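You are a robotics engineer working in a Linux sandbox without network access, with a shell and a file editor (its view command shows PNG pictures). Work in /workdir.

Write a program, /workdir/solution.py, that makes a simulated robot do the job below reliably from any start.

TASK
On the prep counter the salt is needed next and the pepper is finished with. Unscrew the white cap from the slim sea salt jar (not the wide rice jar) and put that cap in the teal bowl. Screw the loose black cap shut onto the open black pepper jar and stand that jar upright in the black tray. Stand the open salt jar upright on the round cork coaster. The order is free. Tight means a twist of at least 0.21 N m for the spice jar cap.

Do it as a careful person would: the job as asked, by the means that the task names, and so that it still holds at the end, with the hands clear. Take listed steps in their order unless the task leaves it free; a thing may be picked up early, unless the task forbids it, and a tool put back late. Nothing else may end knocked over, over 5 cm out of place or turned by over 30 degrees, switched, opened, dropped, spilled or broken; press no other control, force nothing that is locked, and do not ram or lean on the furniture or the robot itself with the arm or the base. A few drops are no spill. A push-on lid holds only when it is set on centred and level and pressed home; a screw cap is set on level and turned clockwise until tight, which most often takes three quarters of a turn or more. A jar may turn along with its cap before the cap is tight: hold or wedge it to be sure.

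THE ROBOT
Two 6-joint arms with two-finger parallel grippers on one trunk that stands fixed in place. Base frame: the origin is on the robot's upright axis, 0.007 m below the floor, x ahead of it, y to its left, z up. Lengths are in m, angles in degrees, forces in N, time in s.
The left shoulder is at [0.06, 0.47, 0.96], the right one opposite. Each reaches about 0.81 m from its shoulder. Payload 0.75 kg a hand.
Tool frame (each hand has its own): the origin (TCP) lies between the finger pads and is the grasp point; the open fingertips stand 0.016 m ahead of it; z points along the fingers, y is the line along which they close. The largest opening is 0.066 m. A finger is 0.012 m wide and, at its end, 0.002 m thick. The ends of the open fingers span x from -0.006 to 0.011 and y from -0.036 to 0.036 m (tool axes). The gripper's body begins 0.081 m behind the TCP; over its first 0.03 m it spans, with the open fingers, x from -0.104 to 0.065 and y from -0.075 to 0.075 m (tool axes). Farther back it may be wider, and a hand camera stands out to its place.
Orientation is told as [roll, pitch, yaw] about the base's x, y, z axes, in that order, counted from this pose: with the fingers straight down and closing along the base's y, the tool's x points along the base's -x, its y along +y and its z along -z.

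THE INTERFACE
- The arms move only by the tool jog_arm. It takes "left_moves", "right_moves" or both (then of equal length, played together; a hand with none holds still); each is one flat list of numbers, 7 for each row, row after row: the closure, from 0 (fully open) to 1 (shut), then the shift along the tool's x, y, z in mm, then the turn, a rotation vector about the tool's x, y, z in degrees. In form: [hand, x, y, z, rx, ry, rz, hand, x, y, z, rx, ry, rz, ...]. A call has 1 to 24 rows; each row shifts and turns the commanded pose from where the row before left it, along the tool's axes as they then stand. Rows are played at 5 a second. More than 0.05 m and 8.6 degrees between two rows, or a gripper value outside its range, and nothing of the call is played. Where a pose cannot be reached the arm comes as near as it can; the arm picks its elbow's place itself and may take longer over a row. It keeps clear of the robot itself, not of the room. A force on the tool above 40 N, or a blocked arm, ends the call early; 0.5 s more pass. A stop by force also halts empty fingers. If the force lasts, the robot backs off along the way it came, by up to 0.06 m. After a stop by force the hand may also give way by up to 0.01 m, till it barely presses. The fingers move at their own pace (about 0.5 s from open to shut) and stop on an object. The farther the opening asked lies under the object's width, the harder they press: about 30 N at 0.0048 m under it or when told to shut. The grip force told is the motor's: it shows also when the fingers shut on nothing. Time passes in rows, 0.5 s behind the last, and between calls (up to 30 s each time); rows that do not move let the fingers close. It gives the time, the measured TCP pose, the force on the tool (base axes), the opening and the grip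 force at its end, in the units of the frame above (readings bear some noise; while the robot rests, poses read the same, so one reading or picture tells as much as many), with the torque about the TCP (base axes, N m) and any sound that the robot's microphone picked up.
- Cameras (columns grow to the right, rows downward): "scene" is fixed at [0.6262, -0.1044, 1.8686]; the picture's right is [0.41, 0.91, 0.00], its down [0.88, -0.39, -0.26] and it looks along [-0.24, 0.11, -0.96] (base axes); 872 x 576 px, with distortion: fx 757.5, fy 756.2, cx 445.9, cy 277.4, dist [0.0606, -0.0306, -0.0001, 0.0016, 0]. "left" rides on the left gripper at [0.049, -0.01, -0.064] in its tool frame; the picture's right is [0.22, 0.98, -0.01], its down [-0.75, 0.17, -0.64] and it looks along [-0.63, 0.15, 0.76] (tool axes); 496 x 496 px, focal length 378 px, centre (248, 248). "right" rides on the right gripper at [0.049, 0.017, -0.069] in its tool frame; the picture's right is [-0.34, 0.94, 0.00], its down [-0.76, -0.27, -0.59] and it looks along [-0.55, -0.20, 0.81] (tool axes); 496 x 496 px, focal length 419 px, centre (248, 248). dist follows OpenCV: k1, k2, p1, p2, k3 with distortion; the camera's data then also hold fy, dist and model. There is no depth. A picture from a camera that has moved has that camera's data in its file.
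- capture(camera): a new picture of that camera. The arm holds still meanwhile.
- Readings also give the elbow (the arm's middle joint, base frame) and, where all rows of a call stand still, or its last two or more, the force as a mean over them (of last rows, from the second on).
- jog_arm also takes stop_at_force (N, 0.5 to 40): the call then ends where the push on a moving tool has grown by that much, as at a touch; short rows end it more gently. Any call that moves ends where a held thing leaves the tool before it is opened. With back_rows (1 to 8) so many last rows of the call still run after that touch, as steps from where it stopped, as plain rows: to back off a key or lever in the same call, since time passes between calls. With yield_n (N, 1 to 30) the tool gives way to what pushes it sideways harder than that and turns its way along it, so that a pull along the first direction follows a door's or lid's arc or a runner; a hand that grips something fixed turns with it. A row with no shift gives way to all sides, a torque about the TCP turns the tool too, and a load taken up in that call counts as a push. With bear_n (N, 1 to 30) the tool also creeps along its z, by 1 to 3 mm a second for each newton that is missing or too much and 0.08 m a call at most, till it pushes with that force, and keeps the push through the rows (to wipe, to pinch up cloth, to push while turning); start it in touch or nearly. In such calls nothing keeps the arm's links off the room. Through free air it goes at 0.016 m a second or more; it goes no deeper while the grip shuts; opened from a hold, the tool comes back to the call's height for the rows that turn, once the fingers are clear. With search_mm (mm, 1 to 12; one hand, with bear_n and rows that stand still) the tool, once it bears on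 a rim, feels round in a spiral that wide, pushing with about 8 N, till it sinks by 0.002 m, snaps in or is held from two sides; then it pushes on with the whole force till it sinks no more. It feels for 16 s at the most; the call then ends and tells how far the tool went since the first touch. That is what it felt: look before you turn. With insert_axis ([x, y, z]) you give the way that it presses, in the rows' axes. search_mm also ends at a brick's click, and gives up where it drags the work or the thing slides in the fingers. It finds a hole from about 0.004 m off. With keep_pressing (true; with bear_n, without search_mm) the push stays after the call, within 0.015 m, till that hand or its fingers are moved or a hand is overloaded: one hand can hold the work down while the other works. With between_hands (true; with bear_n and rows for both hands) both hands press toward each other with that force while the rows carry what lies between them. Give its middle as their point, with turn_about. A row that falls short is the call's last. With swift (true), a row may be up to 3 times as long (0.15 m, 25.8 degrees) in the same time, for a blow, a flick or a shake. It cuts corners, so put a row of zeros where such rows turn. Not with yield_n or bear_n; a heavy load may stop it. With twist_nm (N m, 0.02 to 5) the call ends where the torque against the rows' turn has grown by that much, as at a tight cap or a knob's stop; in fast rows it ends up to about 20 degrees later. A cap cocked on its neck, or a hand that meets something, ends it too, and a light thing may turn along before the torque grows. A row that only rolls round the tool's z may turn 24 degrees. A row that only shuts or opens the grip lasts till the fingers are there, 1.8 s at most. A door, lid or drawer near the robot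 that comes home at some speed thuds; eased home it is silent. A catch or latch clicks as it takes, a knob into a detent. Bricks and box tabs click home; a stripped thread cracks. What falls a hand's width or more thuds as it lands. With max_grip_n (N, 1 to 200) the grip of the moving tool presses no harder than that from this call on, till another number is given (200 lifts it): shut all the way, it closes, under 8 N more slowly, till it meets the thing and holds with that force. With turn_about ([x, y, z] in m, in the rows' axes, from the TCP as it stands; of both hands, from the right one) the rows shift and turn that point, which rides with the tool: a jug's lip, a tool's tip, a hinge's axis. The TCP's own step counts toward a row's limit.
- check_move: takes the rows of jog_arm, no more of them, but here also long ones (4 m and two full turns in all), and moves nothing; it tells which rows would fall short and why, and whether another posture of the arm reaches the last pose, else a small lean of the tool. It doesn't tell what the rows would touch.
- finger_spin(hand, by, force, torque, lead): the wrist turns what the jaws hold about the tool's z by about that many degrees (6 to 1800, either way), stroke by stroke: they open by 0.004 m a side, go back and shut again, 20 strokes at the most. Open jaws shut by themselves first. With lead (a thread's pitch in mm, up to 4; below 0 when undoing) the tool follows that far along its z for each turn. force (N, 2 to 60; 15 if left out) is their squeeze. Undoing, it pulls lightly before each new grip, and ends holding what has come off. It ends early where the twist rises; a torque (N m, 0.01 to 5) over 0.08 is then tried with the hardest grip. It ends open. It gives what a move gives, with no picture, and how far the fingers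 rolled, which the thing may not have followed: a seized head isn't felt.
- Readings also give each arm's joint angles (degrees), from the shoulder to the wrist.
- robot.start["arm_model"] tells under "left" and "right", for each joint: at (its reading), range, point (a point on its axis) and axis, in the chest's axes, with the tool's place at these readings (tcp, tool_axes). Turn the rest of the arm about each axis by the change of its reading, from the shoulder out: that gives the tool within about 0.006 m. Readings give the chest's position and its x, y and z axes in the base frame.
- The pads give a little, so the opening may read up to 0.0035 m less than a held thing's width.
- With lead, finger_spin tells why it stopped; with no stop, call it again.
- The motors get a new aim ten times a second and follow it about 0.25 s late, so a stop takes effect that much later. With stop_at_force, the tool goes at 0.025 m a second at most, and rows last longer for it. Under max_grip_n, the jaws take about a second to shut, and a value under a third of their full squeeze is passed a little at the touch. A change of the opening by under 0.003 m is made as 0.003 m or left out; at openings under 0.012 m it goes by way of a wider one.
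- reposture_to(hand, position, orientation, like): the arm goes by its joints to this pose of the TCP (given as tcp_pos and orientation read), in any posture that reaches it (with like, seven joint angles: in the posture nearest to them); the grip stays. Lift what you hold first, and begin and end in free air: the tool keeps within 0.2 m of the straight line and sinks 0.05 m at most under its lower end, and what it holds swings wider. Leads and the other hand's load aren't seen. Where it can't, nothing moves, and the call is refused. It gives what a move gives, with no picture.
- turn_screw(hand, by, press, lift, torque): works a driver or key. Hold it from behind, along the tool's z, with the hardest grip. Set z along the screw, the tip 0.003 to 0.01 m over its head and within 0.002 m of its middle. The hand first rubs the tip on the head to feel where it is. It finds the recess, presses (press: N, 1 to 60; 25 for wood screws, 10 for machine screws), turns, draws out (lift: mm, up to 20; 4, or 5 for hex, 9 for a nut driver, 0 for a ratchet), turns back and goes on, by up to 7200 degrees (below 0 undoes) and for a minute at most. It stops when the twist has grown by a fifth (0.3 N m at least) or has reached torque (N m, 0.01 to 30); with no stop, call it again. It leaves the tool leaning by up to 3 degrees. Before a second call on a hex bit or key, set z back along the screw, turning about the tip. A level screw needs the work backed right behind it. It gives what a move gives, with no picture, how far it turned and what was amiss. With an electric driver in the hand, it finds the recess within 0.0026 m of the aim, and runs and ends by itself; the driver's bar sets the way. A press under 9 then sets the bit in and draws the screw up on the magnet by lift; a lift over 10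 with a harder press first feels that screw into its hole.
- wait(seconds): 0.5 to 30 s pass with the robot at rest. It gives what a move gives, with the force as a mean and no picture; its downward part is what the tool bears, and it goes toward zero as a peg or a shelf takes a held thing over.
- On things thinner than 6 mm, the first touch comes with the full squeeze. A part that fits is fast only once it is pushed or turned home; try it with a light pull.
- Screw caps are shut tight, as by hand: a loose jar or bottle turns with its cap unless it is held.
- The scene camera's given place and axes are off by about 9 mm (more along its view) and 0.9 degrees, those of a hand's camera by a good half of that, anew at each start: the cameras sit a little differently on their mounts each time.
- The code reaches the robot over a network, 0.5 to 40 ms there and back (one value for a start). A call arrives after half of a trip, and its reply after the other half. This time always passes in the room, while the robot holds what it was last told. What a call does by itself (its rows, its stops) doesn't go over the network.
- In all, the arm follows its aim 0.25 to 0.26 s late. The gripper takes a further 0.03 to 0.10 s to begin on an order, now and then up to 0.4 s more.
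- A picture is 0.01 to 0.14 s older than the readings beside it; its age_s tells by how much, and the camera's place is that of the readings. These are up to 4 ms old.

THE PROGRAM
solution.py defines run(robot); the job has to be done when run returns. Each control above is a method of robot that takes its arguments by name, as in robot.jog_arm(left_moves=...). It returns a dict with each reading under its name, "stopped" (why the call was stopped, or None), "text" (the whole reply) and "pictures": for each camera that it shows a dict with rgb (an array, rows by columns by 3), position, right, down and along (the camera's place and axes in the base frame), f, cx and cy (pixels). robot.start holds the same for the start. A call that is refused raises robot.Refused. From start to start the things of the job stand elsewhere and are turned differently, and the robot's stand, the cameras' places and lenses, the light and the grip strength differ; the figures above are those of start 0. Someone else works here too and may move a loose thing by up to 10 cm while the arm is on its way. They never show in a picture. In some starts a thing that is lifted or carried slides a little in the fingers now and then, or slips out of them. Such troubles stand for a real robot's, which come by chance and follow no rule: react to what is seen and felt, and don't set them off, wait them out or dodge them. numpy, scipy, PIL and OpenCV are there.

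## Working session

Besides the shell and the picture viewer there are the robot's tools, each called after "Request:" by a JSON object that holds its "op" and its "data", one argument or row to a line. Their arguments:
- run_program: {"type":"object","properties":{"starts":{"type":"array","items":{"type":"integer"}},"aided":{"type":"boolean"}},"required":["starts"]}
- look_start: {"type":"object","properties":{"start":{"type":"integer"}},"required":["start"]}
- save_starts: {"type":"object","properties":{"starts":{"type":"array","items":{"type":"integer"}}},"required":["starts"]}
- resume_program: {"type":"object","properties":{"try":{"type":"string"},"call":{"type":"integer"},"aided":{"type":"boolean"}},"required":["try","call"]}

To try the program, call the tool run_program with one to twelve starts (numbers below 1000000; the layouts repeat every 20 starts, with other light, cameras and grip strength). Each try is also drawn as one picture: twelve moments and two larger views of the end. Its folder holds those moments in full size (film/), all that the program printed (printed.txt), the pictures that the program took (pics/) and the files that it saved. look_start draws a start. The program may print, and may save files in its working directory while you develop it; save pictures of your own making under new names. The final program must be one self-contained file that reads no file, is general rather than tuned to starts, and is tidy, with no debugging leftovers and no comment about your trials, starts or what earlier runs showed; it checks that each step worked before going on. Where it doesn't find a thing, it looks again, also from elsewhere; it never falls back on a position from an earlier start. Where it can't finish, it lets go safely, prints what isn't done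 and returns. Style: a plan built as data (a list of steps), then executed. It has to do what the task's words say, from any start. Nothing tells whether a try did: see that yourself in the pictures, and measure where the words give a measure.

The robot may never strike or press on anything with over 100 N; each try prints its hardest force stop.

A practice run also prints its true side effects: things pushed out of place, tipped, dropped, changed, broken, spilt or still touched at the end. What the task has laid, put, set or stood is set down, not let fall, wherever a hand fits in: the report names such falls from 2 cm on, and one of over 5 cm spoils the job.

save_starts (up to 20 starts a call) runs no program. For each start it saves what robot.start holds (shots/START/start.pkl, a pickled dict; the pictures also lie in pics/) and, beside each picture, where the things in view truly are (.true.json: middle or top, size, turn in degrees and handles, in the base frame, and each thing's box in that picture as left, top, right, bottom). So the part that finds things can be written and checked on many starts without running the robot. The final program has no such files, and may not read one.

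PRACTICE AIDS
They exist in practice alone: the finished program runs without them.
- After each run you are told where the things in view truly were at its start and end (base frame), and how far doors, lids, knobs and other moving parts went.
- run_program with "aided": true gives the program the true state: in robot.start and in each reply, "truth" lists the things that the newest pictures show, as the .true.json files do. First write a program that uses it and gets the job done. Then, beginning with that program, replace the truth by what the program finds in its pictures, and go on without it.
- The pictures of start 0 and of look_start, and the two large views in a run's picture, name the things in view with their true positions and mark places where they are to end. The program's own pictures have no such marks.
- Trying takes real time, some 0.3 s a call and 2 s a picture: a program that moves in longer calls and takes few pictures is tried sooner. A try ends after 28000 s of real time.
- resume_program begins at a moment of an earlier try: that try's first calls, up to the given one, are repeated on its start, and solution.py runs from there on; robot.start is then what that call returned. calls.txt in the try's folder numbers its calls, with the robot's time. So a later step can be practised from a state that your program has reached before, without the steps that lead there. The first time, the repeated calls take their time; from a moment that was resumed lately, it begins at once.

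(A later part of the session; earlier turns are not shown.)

```bash
cd /workdir && cat dev/p3_calib.py dev/p4_vision.py
```

```text
# ---------------------------------------------------------------- calibration

class Sighting:
    """Points of the counter that both the scene camera and a hand's camera show."""
    WOBBLE = np.array([0.0007] * 3 + [0.12] * 3)       # how far a hand's camera strays from any model
    BLUR = 0.025                                       # pixels, in the mean of all matches

    def __init__(self, arm, view, told, scene, points, pixels):
        self.arm, self.view, self.told, self.joints = arm, view, told, arm.joints()
        self.rays, self.pixels = (points - scene.position) @ scene.axes, pixels
        level = self.misses(points, view.position, view.axes)
        self.sway = np.array([self.misses(points, view.position + step[:3], turn(step[3:]) @ view.axes) - level
                              for step in np.diag(self.WOBBLE)]).T
        self.explain = np.linalg.solve(self.sway.T @ self.sway + np.eye(6), self.sway.T)

    def misses(self, points, position, axes):
        misses = self.view.pixels((points - position) @ axes) - self.pixels
        return misses.ravel() / (self.BLUR * np.sqrt(len(points)))

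    def errors(self, scene_frame, counter):
        """How far the camera is from where the model has it, then what is left in the pixels."""
        origin, rays = scene_frame[0], self.rays @ scene_frame[1].T
        camera = self.arm.camera_frame(self.told, self.joints)
        misses = self.misses(origin + rays * (counter - origin[2]) / rays[:, 2:], *camera)
        stray = self.explain @ misses
        return np.r_[stray, misses - self.sway @ stray]


class Calibration:
    """Finds the true joint angles, camera places and counter height.

    The hand cameras' pictures of the counter's speckles are matched to the scene
    camera's, and each hand camera is also set against its own fingers.
    """
    CELL = 0.0015
    PATCH = 10
    SCENE_SPREAD = [0.009, 0.009, 0.018, 0.7, 0.7, 0.7, 0.015]
    TCP_SPREAD = [0.002, 0.002, 0.005]
    MOUNT_SPREAD = [0.005] * 3 + [0.4] * 3
    ARM_SPREAD = [1.5, 0.5, 0.7, 3, 3, 3] + MOUNT_SPREAD + [0.015, 0.01, 0.003]
    # Where a hand takes its pictures: x, y towards its own side, z, dip, roll, skew.
    STATIONS = [(0.45, 0.4, 1.08, 100, -50, 0), (0.3, 0.45, 1.12, 30, -160, 0), (0.44, 0.1, 1.13, 30, -130, -20),
                (0.4, -0.11, 1.13, 12, -130, 20), (0.34, 0.02, 1.08, 65, 0, 0), (0.36, -0.1, 1.13, 26, 130, 20),
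                (0.4, 0.0, 1.13, 12, 130, -25), (0.42, 0.25, 1.13, 35, 110, 0), (0.3, 0.2, 1.09, 90, 60, 0),
                (0.36, 0.12, 1.08, 90, -20, 0)]

    def __init__(self, scene, arms):
        self.scene, self.arms = scene, arms
        self.plane = at_height(grid(np.arange(0.22, 0.82, self.CELL), np.arange(-0.6, 0.6, self.CELL)),
                               COUNTER_GUESS)
        self.speckles = self.texture(scene)
        self.sightings = []
        self.pictures = {arm: [] for arm in arms}
        self.fingers = {}
        self.scene_frame = scene.position, scene.axes
        self.counter = COUNTER_GUESS

    def texture(self, view):
        flat = view.unwarp(np.log(view.grey + 20), self.plane)
        return np.clip(cv2.GaussianBlur(flat, (0, 0), 0.8) - cv2.GaussianBlur(flat, (0, 0), 3), -0.15, 0.15)

    def match_patches(self, view, reach, least):
        """Points of the scene camera's counter, and the pixels at which a hand's view shows them."""
        own, half = self.texture(view), self.PATCH
        padded = np.pad(self.speckles, reach)
        cells = grid(*[np.arange(half, size - half, half) for size in own.shape]).reshape(-1, 2)
        centres = view.project(self.plane[cells[:, 0], cells[:, 1]])
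        shown = view.inside(centres, 20)
        points, pixels = [], []
        for (row, column), pixel in zip(cells[shown], centres[shown]):
            patch = own[row - half:row + half + 1, column - half:column + half + 1]
            if patch.std() < 0.012:
                continue
            area = padded[row - half:row + half + 2 * reach + 1, column - half:column + half + 2 * reach + 1]
            scores = cv2.matchTemplate(area, patch, cv2.TM_CCOEFF_NORMED)
            _, best, _, (j, i) = cv2.minMaxLoc(scores)
            if best > least and 0 < min(i, j) and max(i, j) < 2 * reach:
                low, high = scores[[i - 1, i], [j, j - 1]], scores[[i + 1, i], [j, j + 1]]
                shift = np.array([i, j]) - reach + (high - low) / (2 * (2 * best - low - high) + 1e-9)
                points.append(self.plane[row, column] + at_height(shift * self.CELL, 0))
                pixels.append(pixel)
        return np.array(points), np.array(pixels)

    def add(self, arm, view):
        """Take in a picture of a hand's camera. Tells whether the counter was recognised in it."""
        told = view.position, view.axes
        self.pictures[arm].append(view)
        for reach, least, slack in ((40, 0.5, 2.0), (6, 0.6, 1.0), (3, 0.7, 0.5)):
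            points, pixels = self.match_patches(view, reach, least)
            if len(points) < 10:
                return False
            _, good = cv2.findHomography(pixels, points[:, :2] / self.CELL, cv2.RANSAC, slack)
            if good is None or good.sum() < 10:
                return False
            points, pixels = points[good.ravel() > 0], pixels[good.ravel() > 0]
            spin, shift = cv2.solvePnPRefineLM(points, pixels, view.lens, view.distortion,
                                               cv2.Rodrigues(view.axes.T)[0],
                                               (-view.axes.T @ view.position).reshape(3, 1))
            view.axes = cv2.Rodrigues(spin)[0].T
            view.position = -view.axes @ shift.ravel()
        if len(points) < 40 or length(view.position - told[0]) > 0.1:
            return False
        self.sightings.append(Sighting(arm, view, told, self.scene, points, pixels))
        return True

    @staticmethod
    def finger_outline(view, width, position, axes):
        """Pixels along the fingers' edges and their outward normals, for a camera at this mount."""
        one = FINGER_EDGES + [0, width / 2, 0]
        edges = np.concatenate([one * [1, -1, 1], one[:, ::-1]])
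        share = np.linspace(0.15, 0.85, 10)[:, None]
        points = edges[:, :1] * (1 - share) + edges[:, 1:] * share
        pixels = view.pixels((points - position[..., None, None, :]) @ axes)
        normals = (pixels[..., -1:, ::-1] - pixels[..., :1, ::-1]) * [1, -1]
        return pixels, normals / length(normals)[..., None]

    def finger_errors(self, arm, mount_error):
        view, width, found, good = self.fingers[arm]
        pixels, normals = self.finger_outline(view, width, *arm.true_mount(mount_error))
        return soften(((found - pixels) * normals).sum(-1)[good] / 0.6)

    def find_fingers(self, arm):
        """Find the open fingers' edges in the blend of a hand's pictures."""
        view, width = self.pictures[arm][0], float(arm.read("width"))
        blend = cv2.GaussianBlur(np.mean([shot.grey for shot in self.pictures[arm]], 0), (0, 0), 1)
        shifts = grid(*[np.arange(-0.015, 0.0151, 0.0015)] * 3).reshape(-1, 3)
        pixels, normals = self.finger_outline(view, width, arm.mount[0] + shifts, arm.mount[1])
        rise = sample(np.sqrt(blend), pixels + 5 * normals) - sample(np.sqrt(blend), pixels - 5 * normals)
        error = np.r_[shifts[np.clip(rise, -3, 3).mean((1, 2)).argmax()], 0, 0, 0]
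        for reach in (9, 5, 3):
            pixels, normals = self.finger_outline(view, width, *arm.true_mount(error))
            found, rise = strongest_edges(blend, pixels, normals, reach)
            self.fingers[arm] = view, width, found, (rise > 10) & view.inside(found)
            error = least_squares(lambda e: np.r_[self.finger_errors(arm, e), e / self.MOUNT_SPREAD],
                                  error, x_scale=self.MOUNT_SPREAD).x
        return error

    def apply(self, values):
        self.scene_frame = self.scene.position + values[:3], turn(values[3:6]) @ self.scene.axes
        self.counter = COUNTER_GUESS + values[6]
        for arm, own in zip(self.arms, values[7:].reshape(len(self.arms), -1)):
            arm.offsets, arm.mount_error, arm.shift = np.split(own, [6, 12])

    def solve(self):
        """Fit everything to all the pictures, leaving out any that does not agree with the rest."""
        spread = np.array(self.SCENE_SPREAD + self.ARM_SPREAD * len(self.arms))
        guess = np.concatenate([np.zeros(7)] + [np.pad(self.find_fingers(arm), (6, 3)) for arm in self.arms])

        def errors(scaled):
            self.apply(scaled * spread)
            return np.concatenate([scaled] + [arm.misreading() / self.TCP_SPREAD for arm in self.arms]
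                                  + [self.finger_errors(arm, arm.mount_error) for arm in self.arms]
                                  + [each.errors(self.scene_frame, self.counter) for each in self.sightings])

        while all(sum(each.arm is arm for each in self.sightings) >= 4 for arm in self.arms):
            self.apply(least_squares(errors, guess / spread, method="lm", ftol=1e-4).x * spread)
            misfits = [length(each.errors(self.scene_frame, self.counter)[:6]) for each in self.sightings]
            if max(misfits) < 6:
                return
            del self.sightings[int(np.argmax(misfits))]
        raise Setback("the hand cameras did not recognise the counter")


# ---------------------------------------------------------------- finding things

def mean_seen(values):
    """The mean of those samples that are in sight."""
    seen = np.isfinite(values)
    return np.where(seen, values, 0).sum(0) / np.maximum(seen.sum(0), 1)


class Probe:
    """Reads a view all round each cell of a level grid.

    Brightness and colour are logarithms, and zero for the counter's lighter speckles.
    """
    MID_COUNTER = grid(np.arange(0.34, 0.58, 0.004), np.arange(-0.45, 0.45, 0.004))

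    def __init__(self, view, counter, height, area, cell, border):
        self.cell, self.pad = cell, int(border / cell) + 2
        plane = grid(*[np.arange(low - self.pad * cell, high + self.pad * cell, cell)
                       for low, high in zip(*area)])
        self.cells = plane[self.pad:-self.pad, self.pad:-self.pad]
        shown = at_height(self.MID_COUNTER, counter)
        colours = view.unwarp(view.rgb, shown)[view.sees(shown)]
        if len(colours) < 200:
            colours = view.rgb[view.clear > 0.5]
        colours = colours[np.argsort(colours.sum(1))[len(colours) // 3:]]
        points = at_height(plane, counter + height)
        flat = (view.unwarp(view.rgb, points) + np.float32(4)) / np.float32(np.median(colours, 0) + 4)
        flat[~view.sees(points)] = np.nan
        self.light = np.log(flat.mean(2))
        self.red = np.log(flat[..., 0] / flat[..., 1])
        self.yellow = np.log(flat[..., 1] / flat[..., 2])
        self.in_sight = 1.0         # the share of the last reading's samples that were in sight

    def at(self, layer, offsets):
        rows, columns = self.cells.shape[:2]
        corners = np.round(offsets[:, :2] / self.cell).astype(int) + self.pad
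        values = np.stack([layer[i:i + rows, j:j + columns] for i, j in corners])
        self.in_sight = np.isfinite(values).mean(0)
        return values

    def rings(self, layer, *radii, count=24):
        return self.at(layer, np.concatenate([circle(radius, count=count) for radius in radii]))

    def disc(self, radius):
        """A disc's brightness, unevenness and greyness, and all round how much brighter it is outside."""
        tint = np.hypot(*[mean_seen(self.rings(layer, 0.6 * radius)) for layer in (self.red, self.yellow)])
        inner = self.rings(self.light, 0.25 * radius, 0.5 * radius, 0.75 * radius, count=16)
        level = mean_seen(inner)
        edge = -self.rings(self.light, radius - 0.0022) + self.rings(self.light, radius + 0.003)
        return level, mean_seen(abs(inner - level)), ramp(tint, 0.3, 0.18), edge

    def patch(self, layer, radius):
        """How well a disc is filled with a colour that ends at its edge."""
        inner = mean_seen(self.rings(layer, 0.5 * radius, radius - 0.003))
        return inner * (1 - mean_seen(self.rings(layer, radius + 0.005)))


def white_disc(probe, radius):
    level, uneven, grey, edge = probe.disc(radius)
    return ramp(level, -0.3, 0.05) * ramp(uneven, 0.06, 0.02) * grey * mean_seen(ramp(edge, -0.02, -0.14))


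def white_ring(probe, radius):
    ring = probe.rings(probe.light, radius - 0.0018)
    _, uneven, grey, edge = probe.disc(radius)
    return (mean_seen(ramp(ring, -0.1, 0.15)) * ramp(uneven, 0.015, 0.04) * grey
            * mean_seen(ramp(edge, -0.03, -0.25)))


def black_disc(probe, radius):
    level, uneven, grey, edge = probe.disc(radius)
    return ramp(level, 0.0, -0.2) * ramp(uneven, 0.09, 0.03) * grey * mean_seen(ramp(abs(edge), 0.04, 0.25))


def dark_ring(probe, radius):
    ring = probe.rings(probe.light, radius - 0.0018)
    _, uneven, grey, edge = probe.disc(radius)
    return (mean_seen(ramp(ring, -0.1, -0.35)) * ramp(uneven, 0.035, 0.075) * grey
            * mean_seen(ramp(edge, 0.03, 0.35)))


def coloured_disc(probe, radius):
    return probe.patch(ramp(abs(probe.red) - 0.4 * abs(probe.yellow), 0.0, 0.08) * ramp(abs(probe.red), 0.1, 0.2),
                       radius)


def cork_disc(probe, radius):
    return probe.patch(ramp(probe.yellow, 0.07, 0.14) * ramp(abs(probe.red - 0.3 * probe.yellow), 0.14, 0.06),
                       radius)


def teal_rim(probe, radius):
    inner = mean_seen(ramp(probe.rings(probe.light, 0.6 * radius, 0.75 * radius), -0.7, -0.3))
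    rim = np.fmin.reduce([probe.rings(probe.red, radius + step) for step in np.arange(-0.003, 0.0031, 0.001)])
    return inner * mean_seen(ramp(rim, -0.05, -0.16))


def tray_outline(inset, yaw):
    """Points along the tray's sides, drawn in by `inset`."""
    along, across = np.linspace(-0.055, 0.055, 7), np.linspace(-0.035, 0.035, 5)
    half = np.r_[np.c_[along, np.full(7, TRAY.radius - inset)],
                 np.c_[np.full(5, TRAY.radius + TRAY.oblong - inset), across]]
    return at_height(np.r_[half, -half], 0) @ about_z(yaw).T


def black_oblong(probe, yaw):
    inner = probe.at(probe.light, tray_outline(0.005, yaw))
    edge = probe.at(probe.light, tray_outline(-0.004, yaw)) - inner
    return mean_seen(ramp(inner, -0.35, -0.6) * ramp(edge, 0.15, 0.6))


@dataclass(frozen=True)
class Kind:
    """What a thing measures, and the mark by which it is known."""
    name: str
    radius: float
    height: float
    mark: object
    mark_radius: float
    mark_height: float
    floor: float = 0.0      # how high things stand that are put in or on it
    oblong: float = 0.0     # by how much half of its length exceeds half of its width


SALT = Kind("salt jar", 0.021, 0.096, white_disc, 0.0191, 0.096)
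OPEN_SALT = Kind("open salt jar", 0.021, 0.093, white_ring, 0.0198, 0.076)
WHITE_CAP = Kind("white cap", 0.0195, 0.016, white_disc, 0.0191, 0.016)
PEPPER = Kind("pepper jar", 0.023, 0.103, dark_ring, 0.0214, 0.072)
SHUT_PEPPER = Kind("shut pepper jar", 0.023, 0.106, black_disc, 0.0208, 0.106)
BLACK_CAP = Kind("black cap", 0.021, 0.018, black_disc, 0.0208, 0.018)
COASTER = Kind("coaster", 0.05, 0.007, cork_disc, 0.048, 0.007, floor=0.007)
BOWL = Kind("bowl", 0.063, 0.054, teal_rim, 0.061, 0.053, floor=0.006)
TRAY = Kind("tray", 0.055, 0.03, black_oblong, 0.07, 0.028, floor=0.004, oblong=0.02)
BYSTANDERS = (Kind("rice jar", 0.047, 0.114, white_disc, 0.0463, 0.113),
              Kind("lentil jar", 0.047, 0.114, coloured_disc, 0.0463, 0.113),
              Kind("other spice jar", 0.023, 0.106, coloured_disc, 0.0208, 0.106))
CAPS = WHITE_CAP, BLACK_CAP
JARS = SALT, OPEN_SALT, SHUT_PEPPER, PEPPER
PLACES = COASTER, BOWL, TRAY
PEPPER_SHOULDER = 0.0848    # the height of the ring that a close look shows round the open jar's neck


@dataclass(frozen=True, eq=False)
class Thing:
    """A thing at its place, which is the middle of its foot."""
    kind: Kind
    foot: np.ndarray
    yaw: float = 0.0
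    score: float = 1.0

    def beside(self, points):
        """How far points lie outside its outline, seen from above."""
        if not self.kind.oblong:
            return length(points[..., :2] - self.foot[:2]) - self.kind.radius
        corner = 0.015
        over = abs((points - self.foot) @ about_z(self.yaw))[..., :2] - [self.kind.oblong, 0] - self.kind.radius + corner
        return length(np.maximum(over, 0)) + np.minimum(over.max(-1), 0) - corner

    def gap(self, points):
        """How far points are from it; of a bowl or tray only the wall counts."""
        beside = self.beside(points)
        if self.kind in (BOWL, TRAY):
            beside = abs(beside + 0.002) - 0.002
        return np.maximum(beside, points[..., 2] - self.foot[2] - self.kind.height)

    def hull(self):
        return self.foot + np.r_[circle(self.kind.radius), circle(self.kind.radius, self.kind.height)]

    def in_sight(self, view):
        return view.sees(self.foot + circle(self.kind.mark_radius + 0.003, self.kind.mark_height)).mean()


def square(centre, half):
    return np.array([centre[:2] - half, centre[:2] + half])


def detect(view, counter, kind, area, in_sight, least):
    """All things of a kind that a view shows in an area, the surest first."""
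    probe = Probe(view, counter, kind.mark_height, area,
                  0.0015 if kind.radius < 0.05 else 0.002, 1.2 * kind.mark_radius + 0.005)
    if kind.oblong:
        turned = np.stack([kind.mark(probe, yaw) * (probe.in_sight >= in_sight) for yaw in range(0, 180, 5)])
        scores, yaws = turned.max(0), 5.0 * turned.argmax(0)
    else:
        scores = kind.mark(probe, kind.mark_radius) * (probe.in_sight >= in_sight)
        yaws = np.zeros_like(scores)
    things = []
    while scores.max() > least and len(things) < 5:
        best = np.unravel_index(scores.argmax(), scores.shape)
        distance = length(probe.cells - probe.cells[best])
        weights = np.maximum(scores - 0.85 * scores[best], 0) * (distance < 0.008)
        centre = (probe.cells * weights[..., None]).sum((0, 1)) / weights.sum()
        things.append(Thing(kind, at_height(centre, counter), yaws[best], scores[best]))
        scores[distance < 1.5 * kind.radius] = 0
    return things


def speckledness(view, counter, area, cell):
    """From 0 to 1 for each cell of an area, how much it looks like bare counter; NaN out of sight."""
    probe = Probe(view, counter, 0.0, area, cell, 0.02)
    light = np.nan_to_num(probe.light)
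    grain = ndimage.median_filter(abs(cv2.GaussianBlur(light, (0, 0), 0.7) - cv2.medianBlur(light, 5)), 5)
    plain = ramp(np.hypot(probe.red, probe.yellow), 0.18, 0.12) * ramp(probe.light, -1.0, -0.7)
    bare = plain * ramp(grain / np.median(grain[plain > 0.5]), 0.35, 0.7)
    return probe.at(bare, np.zeros((1, 2)))[0]


def front_edge(view, counter):
    """The counter's front edge, as its x at y = 0 and its slope."""
    area, cell = np.array([[0.12, -0.5], [0.5, 0.5]]), 0.002
    bare = speckledness(view, counter, area, cell)
    rise = ndimage.convolve1d(bare, np.r_[np.ones(10), -np.ones(10)], axis=0)
    lines, y = lattice(np.arange(0.22, 0.4, cell), np.arange(-0.16, 0.16, 0.005)), np.arange(-0.49, 0.49, 0.004)
    cells = (np.stack(np.broadcast_arrays(lines[:, :1] + lines[:, 1:] * y, y), -1) - area[0]) / cell
    return lines[sample(np.nan_to_num(rise), cells[..., ::-1]).sum(1).argmax()]


def mark_edges(kind, towards):
    """Points of a mark's edges, from its middle, and for each the way to its brighter side.

    The camera lies `towards`.
    """
    outward = circle(1.0, count=72)
    points = kind.mark_radius * outward
    facing = outward @ towards > kind.mark_radius
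    if kind.mark is dark_ring:
        return np.r_[points, 0.82 * points] + (PEPPER_SHOULDER - kind.mark_height) * UP, np.r_[outward, -outward]
    if kind.mark is black_disc:
        return points - BLACK_CAP.height * facing[:, None] * UP, outward
    return points[~facing], -outward[~facing]


def measure(views, kind, foot, search=0.01, rise=0.003):
    """Where a thing's foot is, from the edges of its mark in close views; None if they do not fit.

    It is sought up to `search` to each side of `foot` and up to `rise` above and below it.
    """
    images = [np.sqrt(cv2.GaussianBlur(view.grey, (0, 0), 1)) for view in views]
    sideways = np.arange(-search, search + 1e-6, 0.001)
    centres = foot + kind.mark_height * UP + lattice(sideways, sideways, np.arange(-rise, rise + 1e-6, 0.0015))
    contrast = np.zeros(len(centres))
    for view, image in zip(views, images):
        points, brighter = mark_edges(kind, view.position - foot)
        light, dark = [view.project(centres[:, None] + points + side * brighter) for side in (0.001, -0.001)]
        contrast += (np.clip(sample(image, light) - sample(image, dark), -1.5, 1.5) * sample(view.clear, light)).sum(1)
    start = centres[contrast.argmax()]
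    spread = np.array([0.004, 0.004, 0.002, 0.005])     # of the place, and of the size as a share
    values = np.zeros(4)
    for reach in (0.002, 0.001):
        matches, expected = [], 0
        for view, image in zip(views, images):
            centre = start + values[:3]
            points, brighter = mark_edges(kind, view.position - centre)
            where = centre + points * (1 + values[3])
            pixels = view.project(where)
            normals = (view.project(where + 1e-4 * np.cross(UP, brighter)) - pixels)[:, ::-1] * [-1, 1]
            normals /= length(normals)[:, None]
            scale = view.lens[0, 0] / length(view.position - centre)
            found, step = strongest_edges(image, pixels, normals, reach * scale)
            good = view.sees(where) & (step > 0.15)
            expected += view.sees(where).sum()
            matches.append((view, points[good], found[good], normals[good] / (0.0002 * scale)))

        def errors(trial):
            misses = [((view.project(start + trial[:3] + points * (1 + trial[3])) - found) * normals).sum(1)
                      for view, points, found, normals in matches]
            return np.r_[trial / spread, soften(np.concatenate(misses))]

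        values = least_squares(errors, values, x_scale=spread).x
    agreeing = (abs(errors(values)[4:]) < 1.4).sum()
    trace("measure", kind.name, (start + values[:3] - kind.mark_height * UP - foot) * 1000, values[3] * 1000, agreeing, expected)
    return start + values[:3] - kind.mark_height * UP if agreeing >= max(15, 0.4 * expected) else None
```

```bash
cd /workdir && cat dev/p5_room.py
```

```text
# ---------------------------------------------------------------- the room

class Room:
    """The counter and the things on it, as the cameras have last shown them."""
    AREA = np.array([[0.22, -0.56], [0.84, 0.5]])
    CELL = 0.002
    LOOKOUTS = [(0.3, 0.2, 1.2, 90), (0.38, 0.12, 1.17, 75), (0.26, 0.4, 1.2, 95), (0.42, 0.32, 1.18, 85)]

    def __init__(self, robot, arms):
        self.robot, self.arms = robot, arms
        self.counter, self.scene_frame, self.edge, self.view = COUNTER_GUESS, None, None, None
        self.things = dict.fromkeys([BLACK_CAP, SALT, PEPPER, *PLACES])
        self.bystanders = []
        self.wary = True        # whether a thing counts as gone when a part view does not show it

    def capture(self, camera):
        return View(self.robot.capture(camera=camera)["pictures"][camera])

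    def calibrate(self):
        calibration = Calibration(self.capture("scene"), self.arms)
        for arm in self.arms:
            for x, y, z, dip, roll, skew in calibration.STATIONS:
                arm.swing(Pose(np.array([x, -arm.side * y, z]), dip, arm.side * roll, arm.side * skew))
                calibration.add(arm, self.capture(arm.name))
            arm.swing(arm.home)
        calibration.solve()
        self.counter, self.scene_frame = calibration.counter, calibration.scene_frame
        self.edge = front_edge(self.scene_view(), self.counter)

    def scene_view(self):
        if self.scene_frame is None:
            raise Impossible("the cameras are not calibrated")
        view = self.capture("scene")
        view.position, view.axes = self.scene_frame
        for arm in self.arms:
            for solid in arm.solids():
                view.hide(solid)
        return view

    def hand_view(self, arm):
        view = self.capture(arm.name)
        view.position, view.axes = arm.camera_frame((view.position, view.axes), arm.joints())
        for finger in arm.solids()[:2]:
            view.hide(finger)
        return view

    def knows(self, kind):
        return self.things.get(kind) is not None and self.things[kind].score > 0

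    def others(self, *kinds):
        return [thing for thing in self.things.values() if thing and thing.kind not in kinds] + self.bystanders

    def change(self, kind, new_kind):
        self.things[new_kind] = replace(self.things.pop(kind), kind=new_kind)

    def margin(self, points):
        """How far points lie behind the counter's front edge."""
        return points[..., 0] - self.edge[0] - self.edge[1] * points[..., 1]

    def search(self, view, kind, area, in_sight, least):
        """The likeliest thing of a kind in an area, stood on what lies under it; or None."""
        for thing in detect(view, self.counter, kind, area, in_sight, least):
            if self.margin(thing.foot) > 0:
                floors = [other.kind.floor for other in self.others(kind) if other.beside(thing.foot) < 0]
                ray = view.position - thing.foot - kind.mark_height * UP
                return replace(thing, foot=thing.foot + max(floors, default=0) * ray / ray[2])
        return None

    def locate(self, view, kind):
        """A thing as a view shows it: unchanged if it is hidden, and with a score of 0 if it is gone."""
        known = self.things[kind]
        in_sight = 0.55 if kind in PLACES else 0.85
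        if known is None:
            return self.search(view, kind, self.AREA, in_sight, 0.6)
        near = self.search(view, kind, square(known.foot, 0.012), 0.3, 0.35)
        score, sight = near.score if near else 0, known.in_sight(view)
        if score < 0.75:
            area = square(known.foot, 0.12) if known.score else self.AREA
            elsewhere = self.search(view, kind, area, in_sight, max(score + 0.2, 0.72))
            if elsewhere:
                return elsewhere
        if near:
            return near if sight > 0.9 else replace(known, score=score)
        return known if sight < (0.4 if self.wary else 0.9) else replace(known, score=0)

    def survey(self):
        """Look at everything through the scene camera. Returns the things that have been moved."""
        self.view = self.scene_view()
        carried = {arm.load.kind: arm.carried() for arm in self.arms if arm.load}
        moved = []
        for kind in CAPS + JARS + PLACES:
            if kind in carried:
                self.things[kind] = carried[kind]
            elif kind in self.things:
                before, self.things[kind] = self.things[kind], self.locate(self.view, kind)
                if before and length(self.things[kind].foot - before.foot) > 0.004 + 0.15 * kind.radius:
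                    moved.append(kind)
            if self.things.get(kind) and kind not in PLACES:
                self.view.hide(self.things[kind].hull())
        return moved

    def watch(self, *kinds):
        """Make sure that nothing has been moved, and that these things are still there."""
        changed = self.survey() + [kind for kind in kinds if not self.knows(kind)]
        if changed:
            raise Setback(f"the {changed[0].name} is not where it was")

    def take_stock(self):
        """A survey that takes in the tall jars which are no part of the job."""
        self.survey()
        self.bystanders = []
        self.bystanders = [thing for kind in BYSTANDERS
                           for thing in detect(self.view, self.counter, kind, self.AREA, 0.5, 0.55)
                           if self.margin(thing.foot) > 0.04 and self.bareness(thing.foot[None]) < 0.5
                           and all(other.beside(thing.foot) > 0.7 * kind.radius for other in self.others())]

    def find(self, *kinds):
        """Look for those of these things whose places are not known, with the hands' cameras too."""
        for kind in kinds:
            if kind not in self.things:
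                raise Impossible(f"there is no {kind.name}")
            if not self.knows(kind):
                self.survey()
            for arm in self.arms:
                self.look_round(arm, kind)
            if not self.knows(kind):
                raise Impossible(f"the {kind.name} is nowhere to be seen")

    def look_round(self, arm, kind):
        for x, y, z, dip in self.LOOKOUTS:
            if not self.knows(kind):
                arm.swing(Pose(np.array([x, -arm.side * y, z]), dip))
                view = self.hand_view(arm)
                self.things[kind] = self.search(view, kind, square(view.position, 0.33), 0.8, 0.65) or self.things[kind]
        if arm.goal is not arm.home:
            arm.swing(arm.home)

    def bareness(self, spots):
        """From 0 to 1, how much the surroundings of each spot look like bare counter."""
        bare = np.nan_to_num(speckledness(self.view, self.counter, self.AREA, self.CELL), nan=0.6)
        cells = (spots[:, :2] - self.AREA[0]) / self.CELL
        return sample(ndimage.uniform_filter(bare, 25), cells[:, ::-1])


# ---------------------------------------------------------------- planning

# Ways to grip a thing: dip, roll, skew.
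JAR_GRIPS = [(dip, 0, skew) for dip in (45, 55, 36, 30, LEAST_DIP) for skew in (0, -20, 20)]
HOLDING_GRIPS = [(HOLDING_DIP, 0, skew) for skew in (-20, 20, -35, 35)]
UPRIGHT_GRIPS = [(90, roll, 0) for roll in (90, -90, 60, -60, 120, -120, 30, -30, 0, 155, -155)]
CAP_GRIPS = UPRIGHT_GRIPS + [(dip, 0, skew) for dip in (70, 60, 50) for skew in (0, -30, 30)]
BOWL_OPENING = 0.046


@dataclass(frozen=True)
class Option:
    """One way to do something. The cost grows as the arm stretches and as the hand comes near other things."""
    cost: float = np.inf
    arm: Arm = None
    pose: Pose = None

    def required(self, purpose):
        if self.cost == np.inf:
            raise Setback(f"no hand can {purpose}")
        return self


def cheapest(options):
    return min([Option(), *options], key=lambda option: option.cost)


def grip_pose(arm, thing, dip, roll, skew):
    """Where the hand is when it grips a standing thing."""
    if thing.kind in CAPS:
        return Pose(thing.foot + (0.019 if dip == 90 else 0.021) * UP, dip, roll, skew)
    if dip > HOLDING_DIP:
        return Pose(thing.foot + 0.055 * UP, dip, roll, skew)
    cos, sin = cos_sin(dip)
    camera_depth = (arm.mount[0][0] + 0.018) * cos + (arm.mount[0][2] - 0.017) * sin
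    short = -0.004 * np.array(cos_sin(arm.bearing(thing.foot) + skew))
    return Pose(thing.foot + at_height(short, camera_depth + 0.006), dip, roll, skew)


def turning_pose(turner, jar, holder, hold):
    """Where a hand is in mid stroke on a jar's cap, turned so that it fits beside the holding hand."""
    height = 0.101 if jar.kind is SALT else 0.109
    return Pose(jar.foot + height * UP, 90, turner.bearing(jar.foot) - holder.bearing(hold.position) - hold.skew)


def holding_hand(hold, counter):
    """Stand-ins for the hand that holds a jar, for the other hand to keep clear of."""
    back = -at_height(cos_sin(hold.arm.bearing(hold.pose.position) + hold.pose.skew), 0)
    return [Thing(Kind("hand", radius, height, None, 0, 0), at_height(hold.pose.position + distance * back, counter))
            for distance, radius, height in ((0.08, 0.08, 0.11), (0.125, 0.045, 0.2), (0.2, 0.05, 0.16),
                                             (0.29, 0.05, 0.2))]


def strain(arm, pose, others, opening=FULL_OPENING):
    """The cost of a pose among other things."""
    if not arm.reaches(pose):
        return np.inf
    skin = pose.position + arm.skin(opening) @ arm.axes_at(pose).T
    gap = min((other.gap(skin).min() for other in others), default=1)
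    if gap < 0.003:
        return np.inf
    return ramp(arm.stretch(pose), 0.52, FULL_STRETCH) ** 2 + 2 * ramp(gap, 0.03, 0.003) ** 2


class Planner:
    """Chooses hands, grips, spots and routes."""
    HANDLING = 0.5          # the cost of picking a thing up at all

    def __init__(self, room):
        self.room, self.arms = room, room.arms

    @staticmethod
    def upright_pick(arm, cap, others):
        """The best grip that keeps a cap square to the tool's axis."""
        poses = [grip_pose(arm, cap, *grip) for grip in UPRIGHT_GRIPS]
        return cheapest(Option(strain(arm, pose, others, CAP_OPENING), arm, pose) for pose in poses)

    @lru_cache
    def into_bowl(self, arm, bowl):
        """How a hand gets a cap lowest into the bowl without touching the rim."""
        middle, others = bowl.foot, self.room.others(WHITE_CAP)
        outward = at_height(cos_sin(arm.bearing(middle)), 0)
        poses = [Pose(middle + shift * outward + height * UP, dip) for height in np.arange(0.039, 0.064, 0.002)
                 for shift in (-0.005, 0, -0.01, 0.005, -0.015, 0.01, -0.02) for dip in range(84, 29, -3)]
        return cheapest(Option(0.3 * strain(arm, pose, others, BOWL_OPENING)
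                               + ramp(pose.position[2] - middle[2], 0.04, 0.06), arm, pose) for pose in poses)

    def transfer(self, thing, foot):
        """The best grip for carrying a thing to another foot."""
        others, options = self.room.others(thing.kind), []
        for arm in self.arms:
            for rank, grip in enumerate(CAP_GRIPS if thing.kind in CAPS else JAR_GRIPS):
                poses = [grip_pose(arm, each, *grip) for each in (thing, replace(thing, foot=foot))]
                if thing.kind in CAPS or all(arm.reaches(pose.raised(0.03)) for pose in poses):
                    cost = self.HANDLING + 0.01 * rank + sum(strain(arm, pose, others) for pose in poses)
                    options.append(Option(cost + 0.5 * length(foot - thing.foot), arm, poses[0]))
        return cheapest(options)

    def goal_foot(self, place):
        return self.room.things[place].foot + place.floor * UP

    def delivery(self, arm, place):
        """How an arm gets its load into or onto a place."""
        if place is BOWL:
            return self.into_bowl(arm, self.room.things[BOWL])
        pose = arm.placing(self.goal_foot(place))
        return Option(strain(arm, pose, self.room.others(arm.load.kind)), arm, pose)

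    def pick_for(self, thing, place):
        """The best grip for bringing a thing to a place in one go."""
        if place is not BOWL:
            return self.transfer(thing, self.goal_foot(place))
        others = self.room.others(thing.kind)
        return cheapest(Option(strain(arm, pose, others) + self.delivery(arm, BOWL).cost, arm, pose)
                        for arm in self.arms for pose in [grip_pose(arm, thing, *grip) for grip in CAP_GRIPS])

    def stopover(self, thing, place):
        """The thing where one hand can take it to a place from: as a rule, where it is."""
        if self.pick_for(thing, place).cost < 2.5:
            return thing
        return self.best_spot(thing, self.room.others(thing.kind), lambda spot: self.pick_for(spot, place).cost)

    def aside(self, arm, others):
        """The nearest good pose in which to set a load down on the counter."""
        poses = [(cost, arm.placing(spot.foot)) for cost, spot in self.free_spots(arm.load.kind, others)]
        return cheapest(Option(cost + strain(arm, pose, others) + 5 * length(pose.position - arm.goal.position),
                               arm, pose) for cost, pose in poses).required(f"set the {arm.load.kind.name} down")

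    def teamwork(self, jar, others):
        """The best hold on a jar for the other hand to turn its cap."""
        options = []
        for holder, turner in (self.arms, self.arms[::-1]):
            bowl = self.room.things[BOWL] if jar.kind is SALT else None
            handover = 1.5 * bool(bowl and length(bowl.foot - turner.shoulder) > 0.76)
            for grip in HOLDING_GRIPS:
                hold = grip_pose(holder, jar, *grip)
                turning = turning_pose(turner, jar, holder, hold)
                cost = strain(turner, turning, others) + handover + 0.005 * abs(hold.skew)
                if cost < np.inf and 65 < abs(turning.roll) < 120:
                    options.append(Option(cost + strain(holder, hold, others), holder, hold))
        return cheapest(options)

    def free_spots(self, kind, others):
        """Places on the open counter for a thing, each with a cost for being near the edge or ill seen."""
        spots = at_height(lattice(np.arange(0.3, 0.53, 0.015), np.arange(-0.45, 0.45, 0.015)), self.room.counter)
        space = np.min([other.beside(spots) for other in others], axis=0) - kind.radius
        shown = self.room.view.inside(self.room.view.project(spots + kind.height * UP), 30)
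        spots = spots[(space > 0.012) & (self.room.margin(spots) > 0.035) & shown]
        costs = 0.6 * ramp(self.room.margin(spots), 0.09, 0.03) ** 2 + ramp(self.room.bareness(spots), 0.45, 0.1)
        return [(cost, Thing(kind, spot)) for cost, spot in zip(costs, spots)]

    def best_spot(self, thing, others, use):
        """The thing where `use` of it costs least, counting the way there. It may stay where it is."""
        on_counter = thing.foot[2] < self.room.counter + 0.002
        best, least = thing, use(thing) + (0 if on_counter else 1)
        spots = [(cost + use(spot), spot) for cost, spot in self.free_spots(thing.kind, others)]
        for cost, spot in sorted(spots, key=lambda each: each[0]):
            if cost + self.HANDLING + 0.5 * length(spot.foot - thing.foot) < least:
                cost += self.transfer(thing, spot.foot).cost
                if cost < least:
                    best, least = spot, cost
        if least == np.inf:
            raise Impossible(f"there is no room to handle the {thing.kind.name}")
        return best

    @staticmethod
    def lifted(arm, pose, z):
        """A carrying pose at another height; a jar has to stay upright."""
        height = z - pose.position[2]
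        return arm.above(pose, height) if arm.load.kind in CAPS else pose.raised(height)

    def clear_height(self, arm, pose, others):
        """How high the TCP has to be over a pose for hand and load to clear everything."""
        load = replace(arm.load, foot=arm.axes_at(pose) @ arm.load.foot).hull()
        z = self.room.counter + 0.02 - load[:, 2].min()
        for _ in range(2):
            high = self.lifted(arm, pose, z)
            points = high.position + np.r_[arm.skin(BOWL_OPENING) @ arm.axes_at(high).T, load]
            z += max((other.foot[2] + other.kind.height + 0.018 - points[other.beside(points) < 0.012, 2]).max(initial=0)
                     for other in others)
        return z

    def route(self, arm, target, others):
        """Level legs, each a first and a last pose, that carry a load low to above a target."""
        way = (target.position - arm.goal.position) * [1, 1, 0]
        across = np.cross(UP, way) / max(length(way), 0.1)
        routes = []
        for bulge in (0, 0.03, -0.03, 0.06, -0.06, 0.1, -0.1, 0.15, -0.15):
            poses = [arm.goal.towards(target, share).shifted(bulge * np.sin(np.pi * share) * across)
                     for share in np.linspace(0, 1, int(np.hypot(length(way), 2 * bulge) / 0.09) + 2)]
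            legs, cost = [], 0.15 * abs(bulge)
            for first, last in zip(poses, poses[1:]):
                z = max(self.clear_height(arm, first.towards(last, share), others) for share in np.linspace(0, 1, 6))
                legs.append([self.lifted(arm, pose, z) for pose in (first, last)])
                cost += (not arm.reaches(legs[-1][1])) + 0.1 * ramp(self.room.margin(last.position), 0.04, 0)
            heights = [last.position[2] for _, last in legs]
            routes.append((cost + np.mean(heights) + max(heights), legs))
        return min(routes, key=lambda each: each[0])[1]
```

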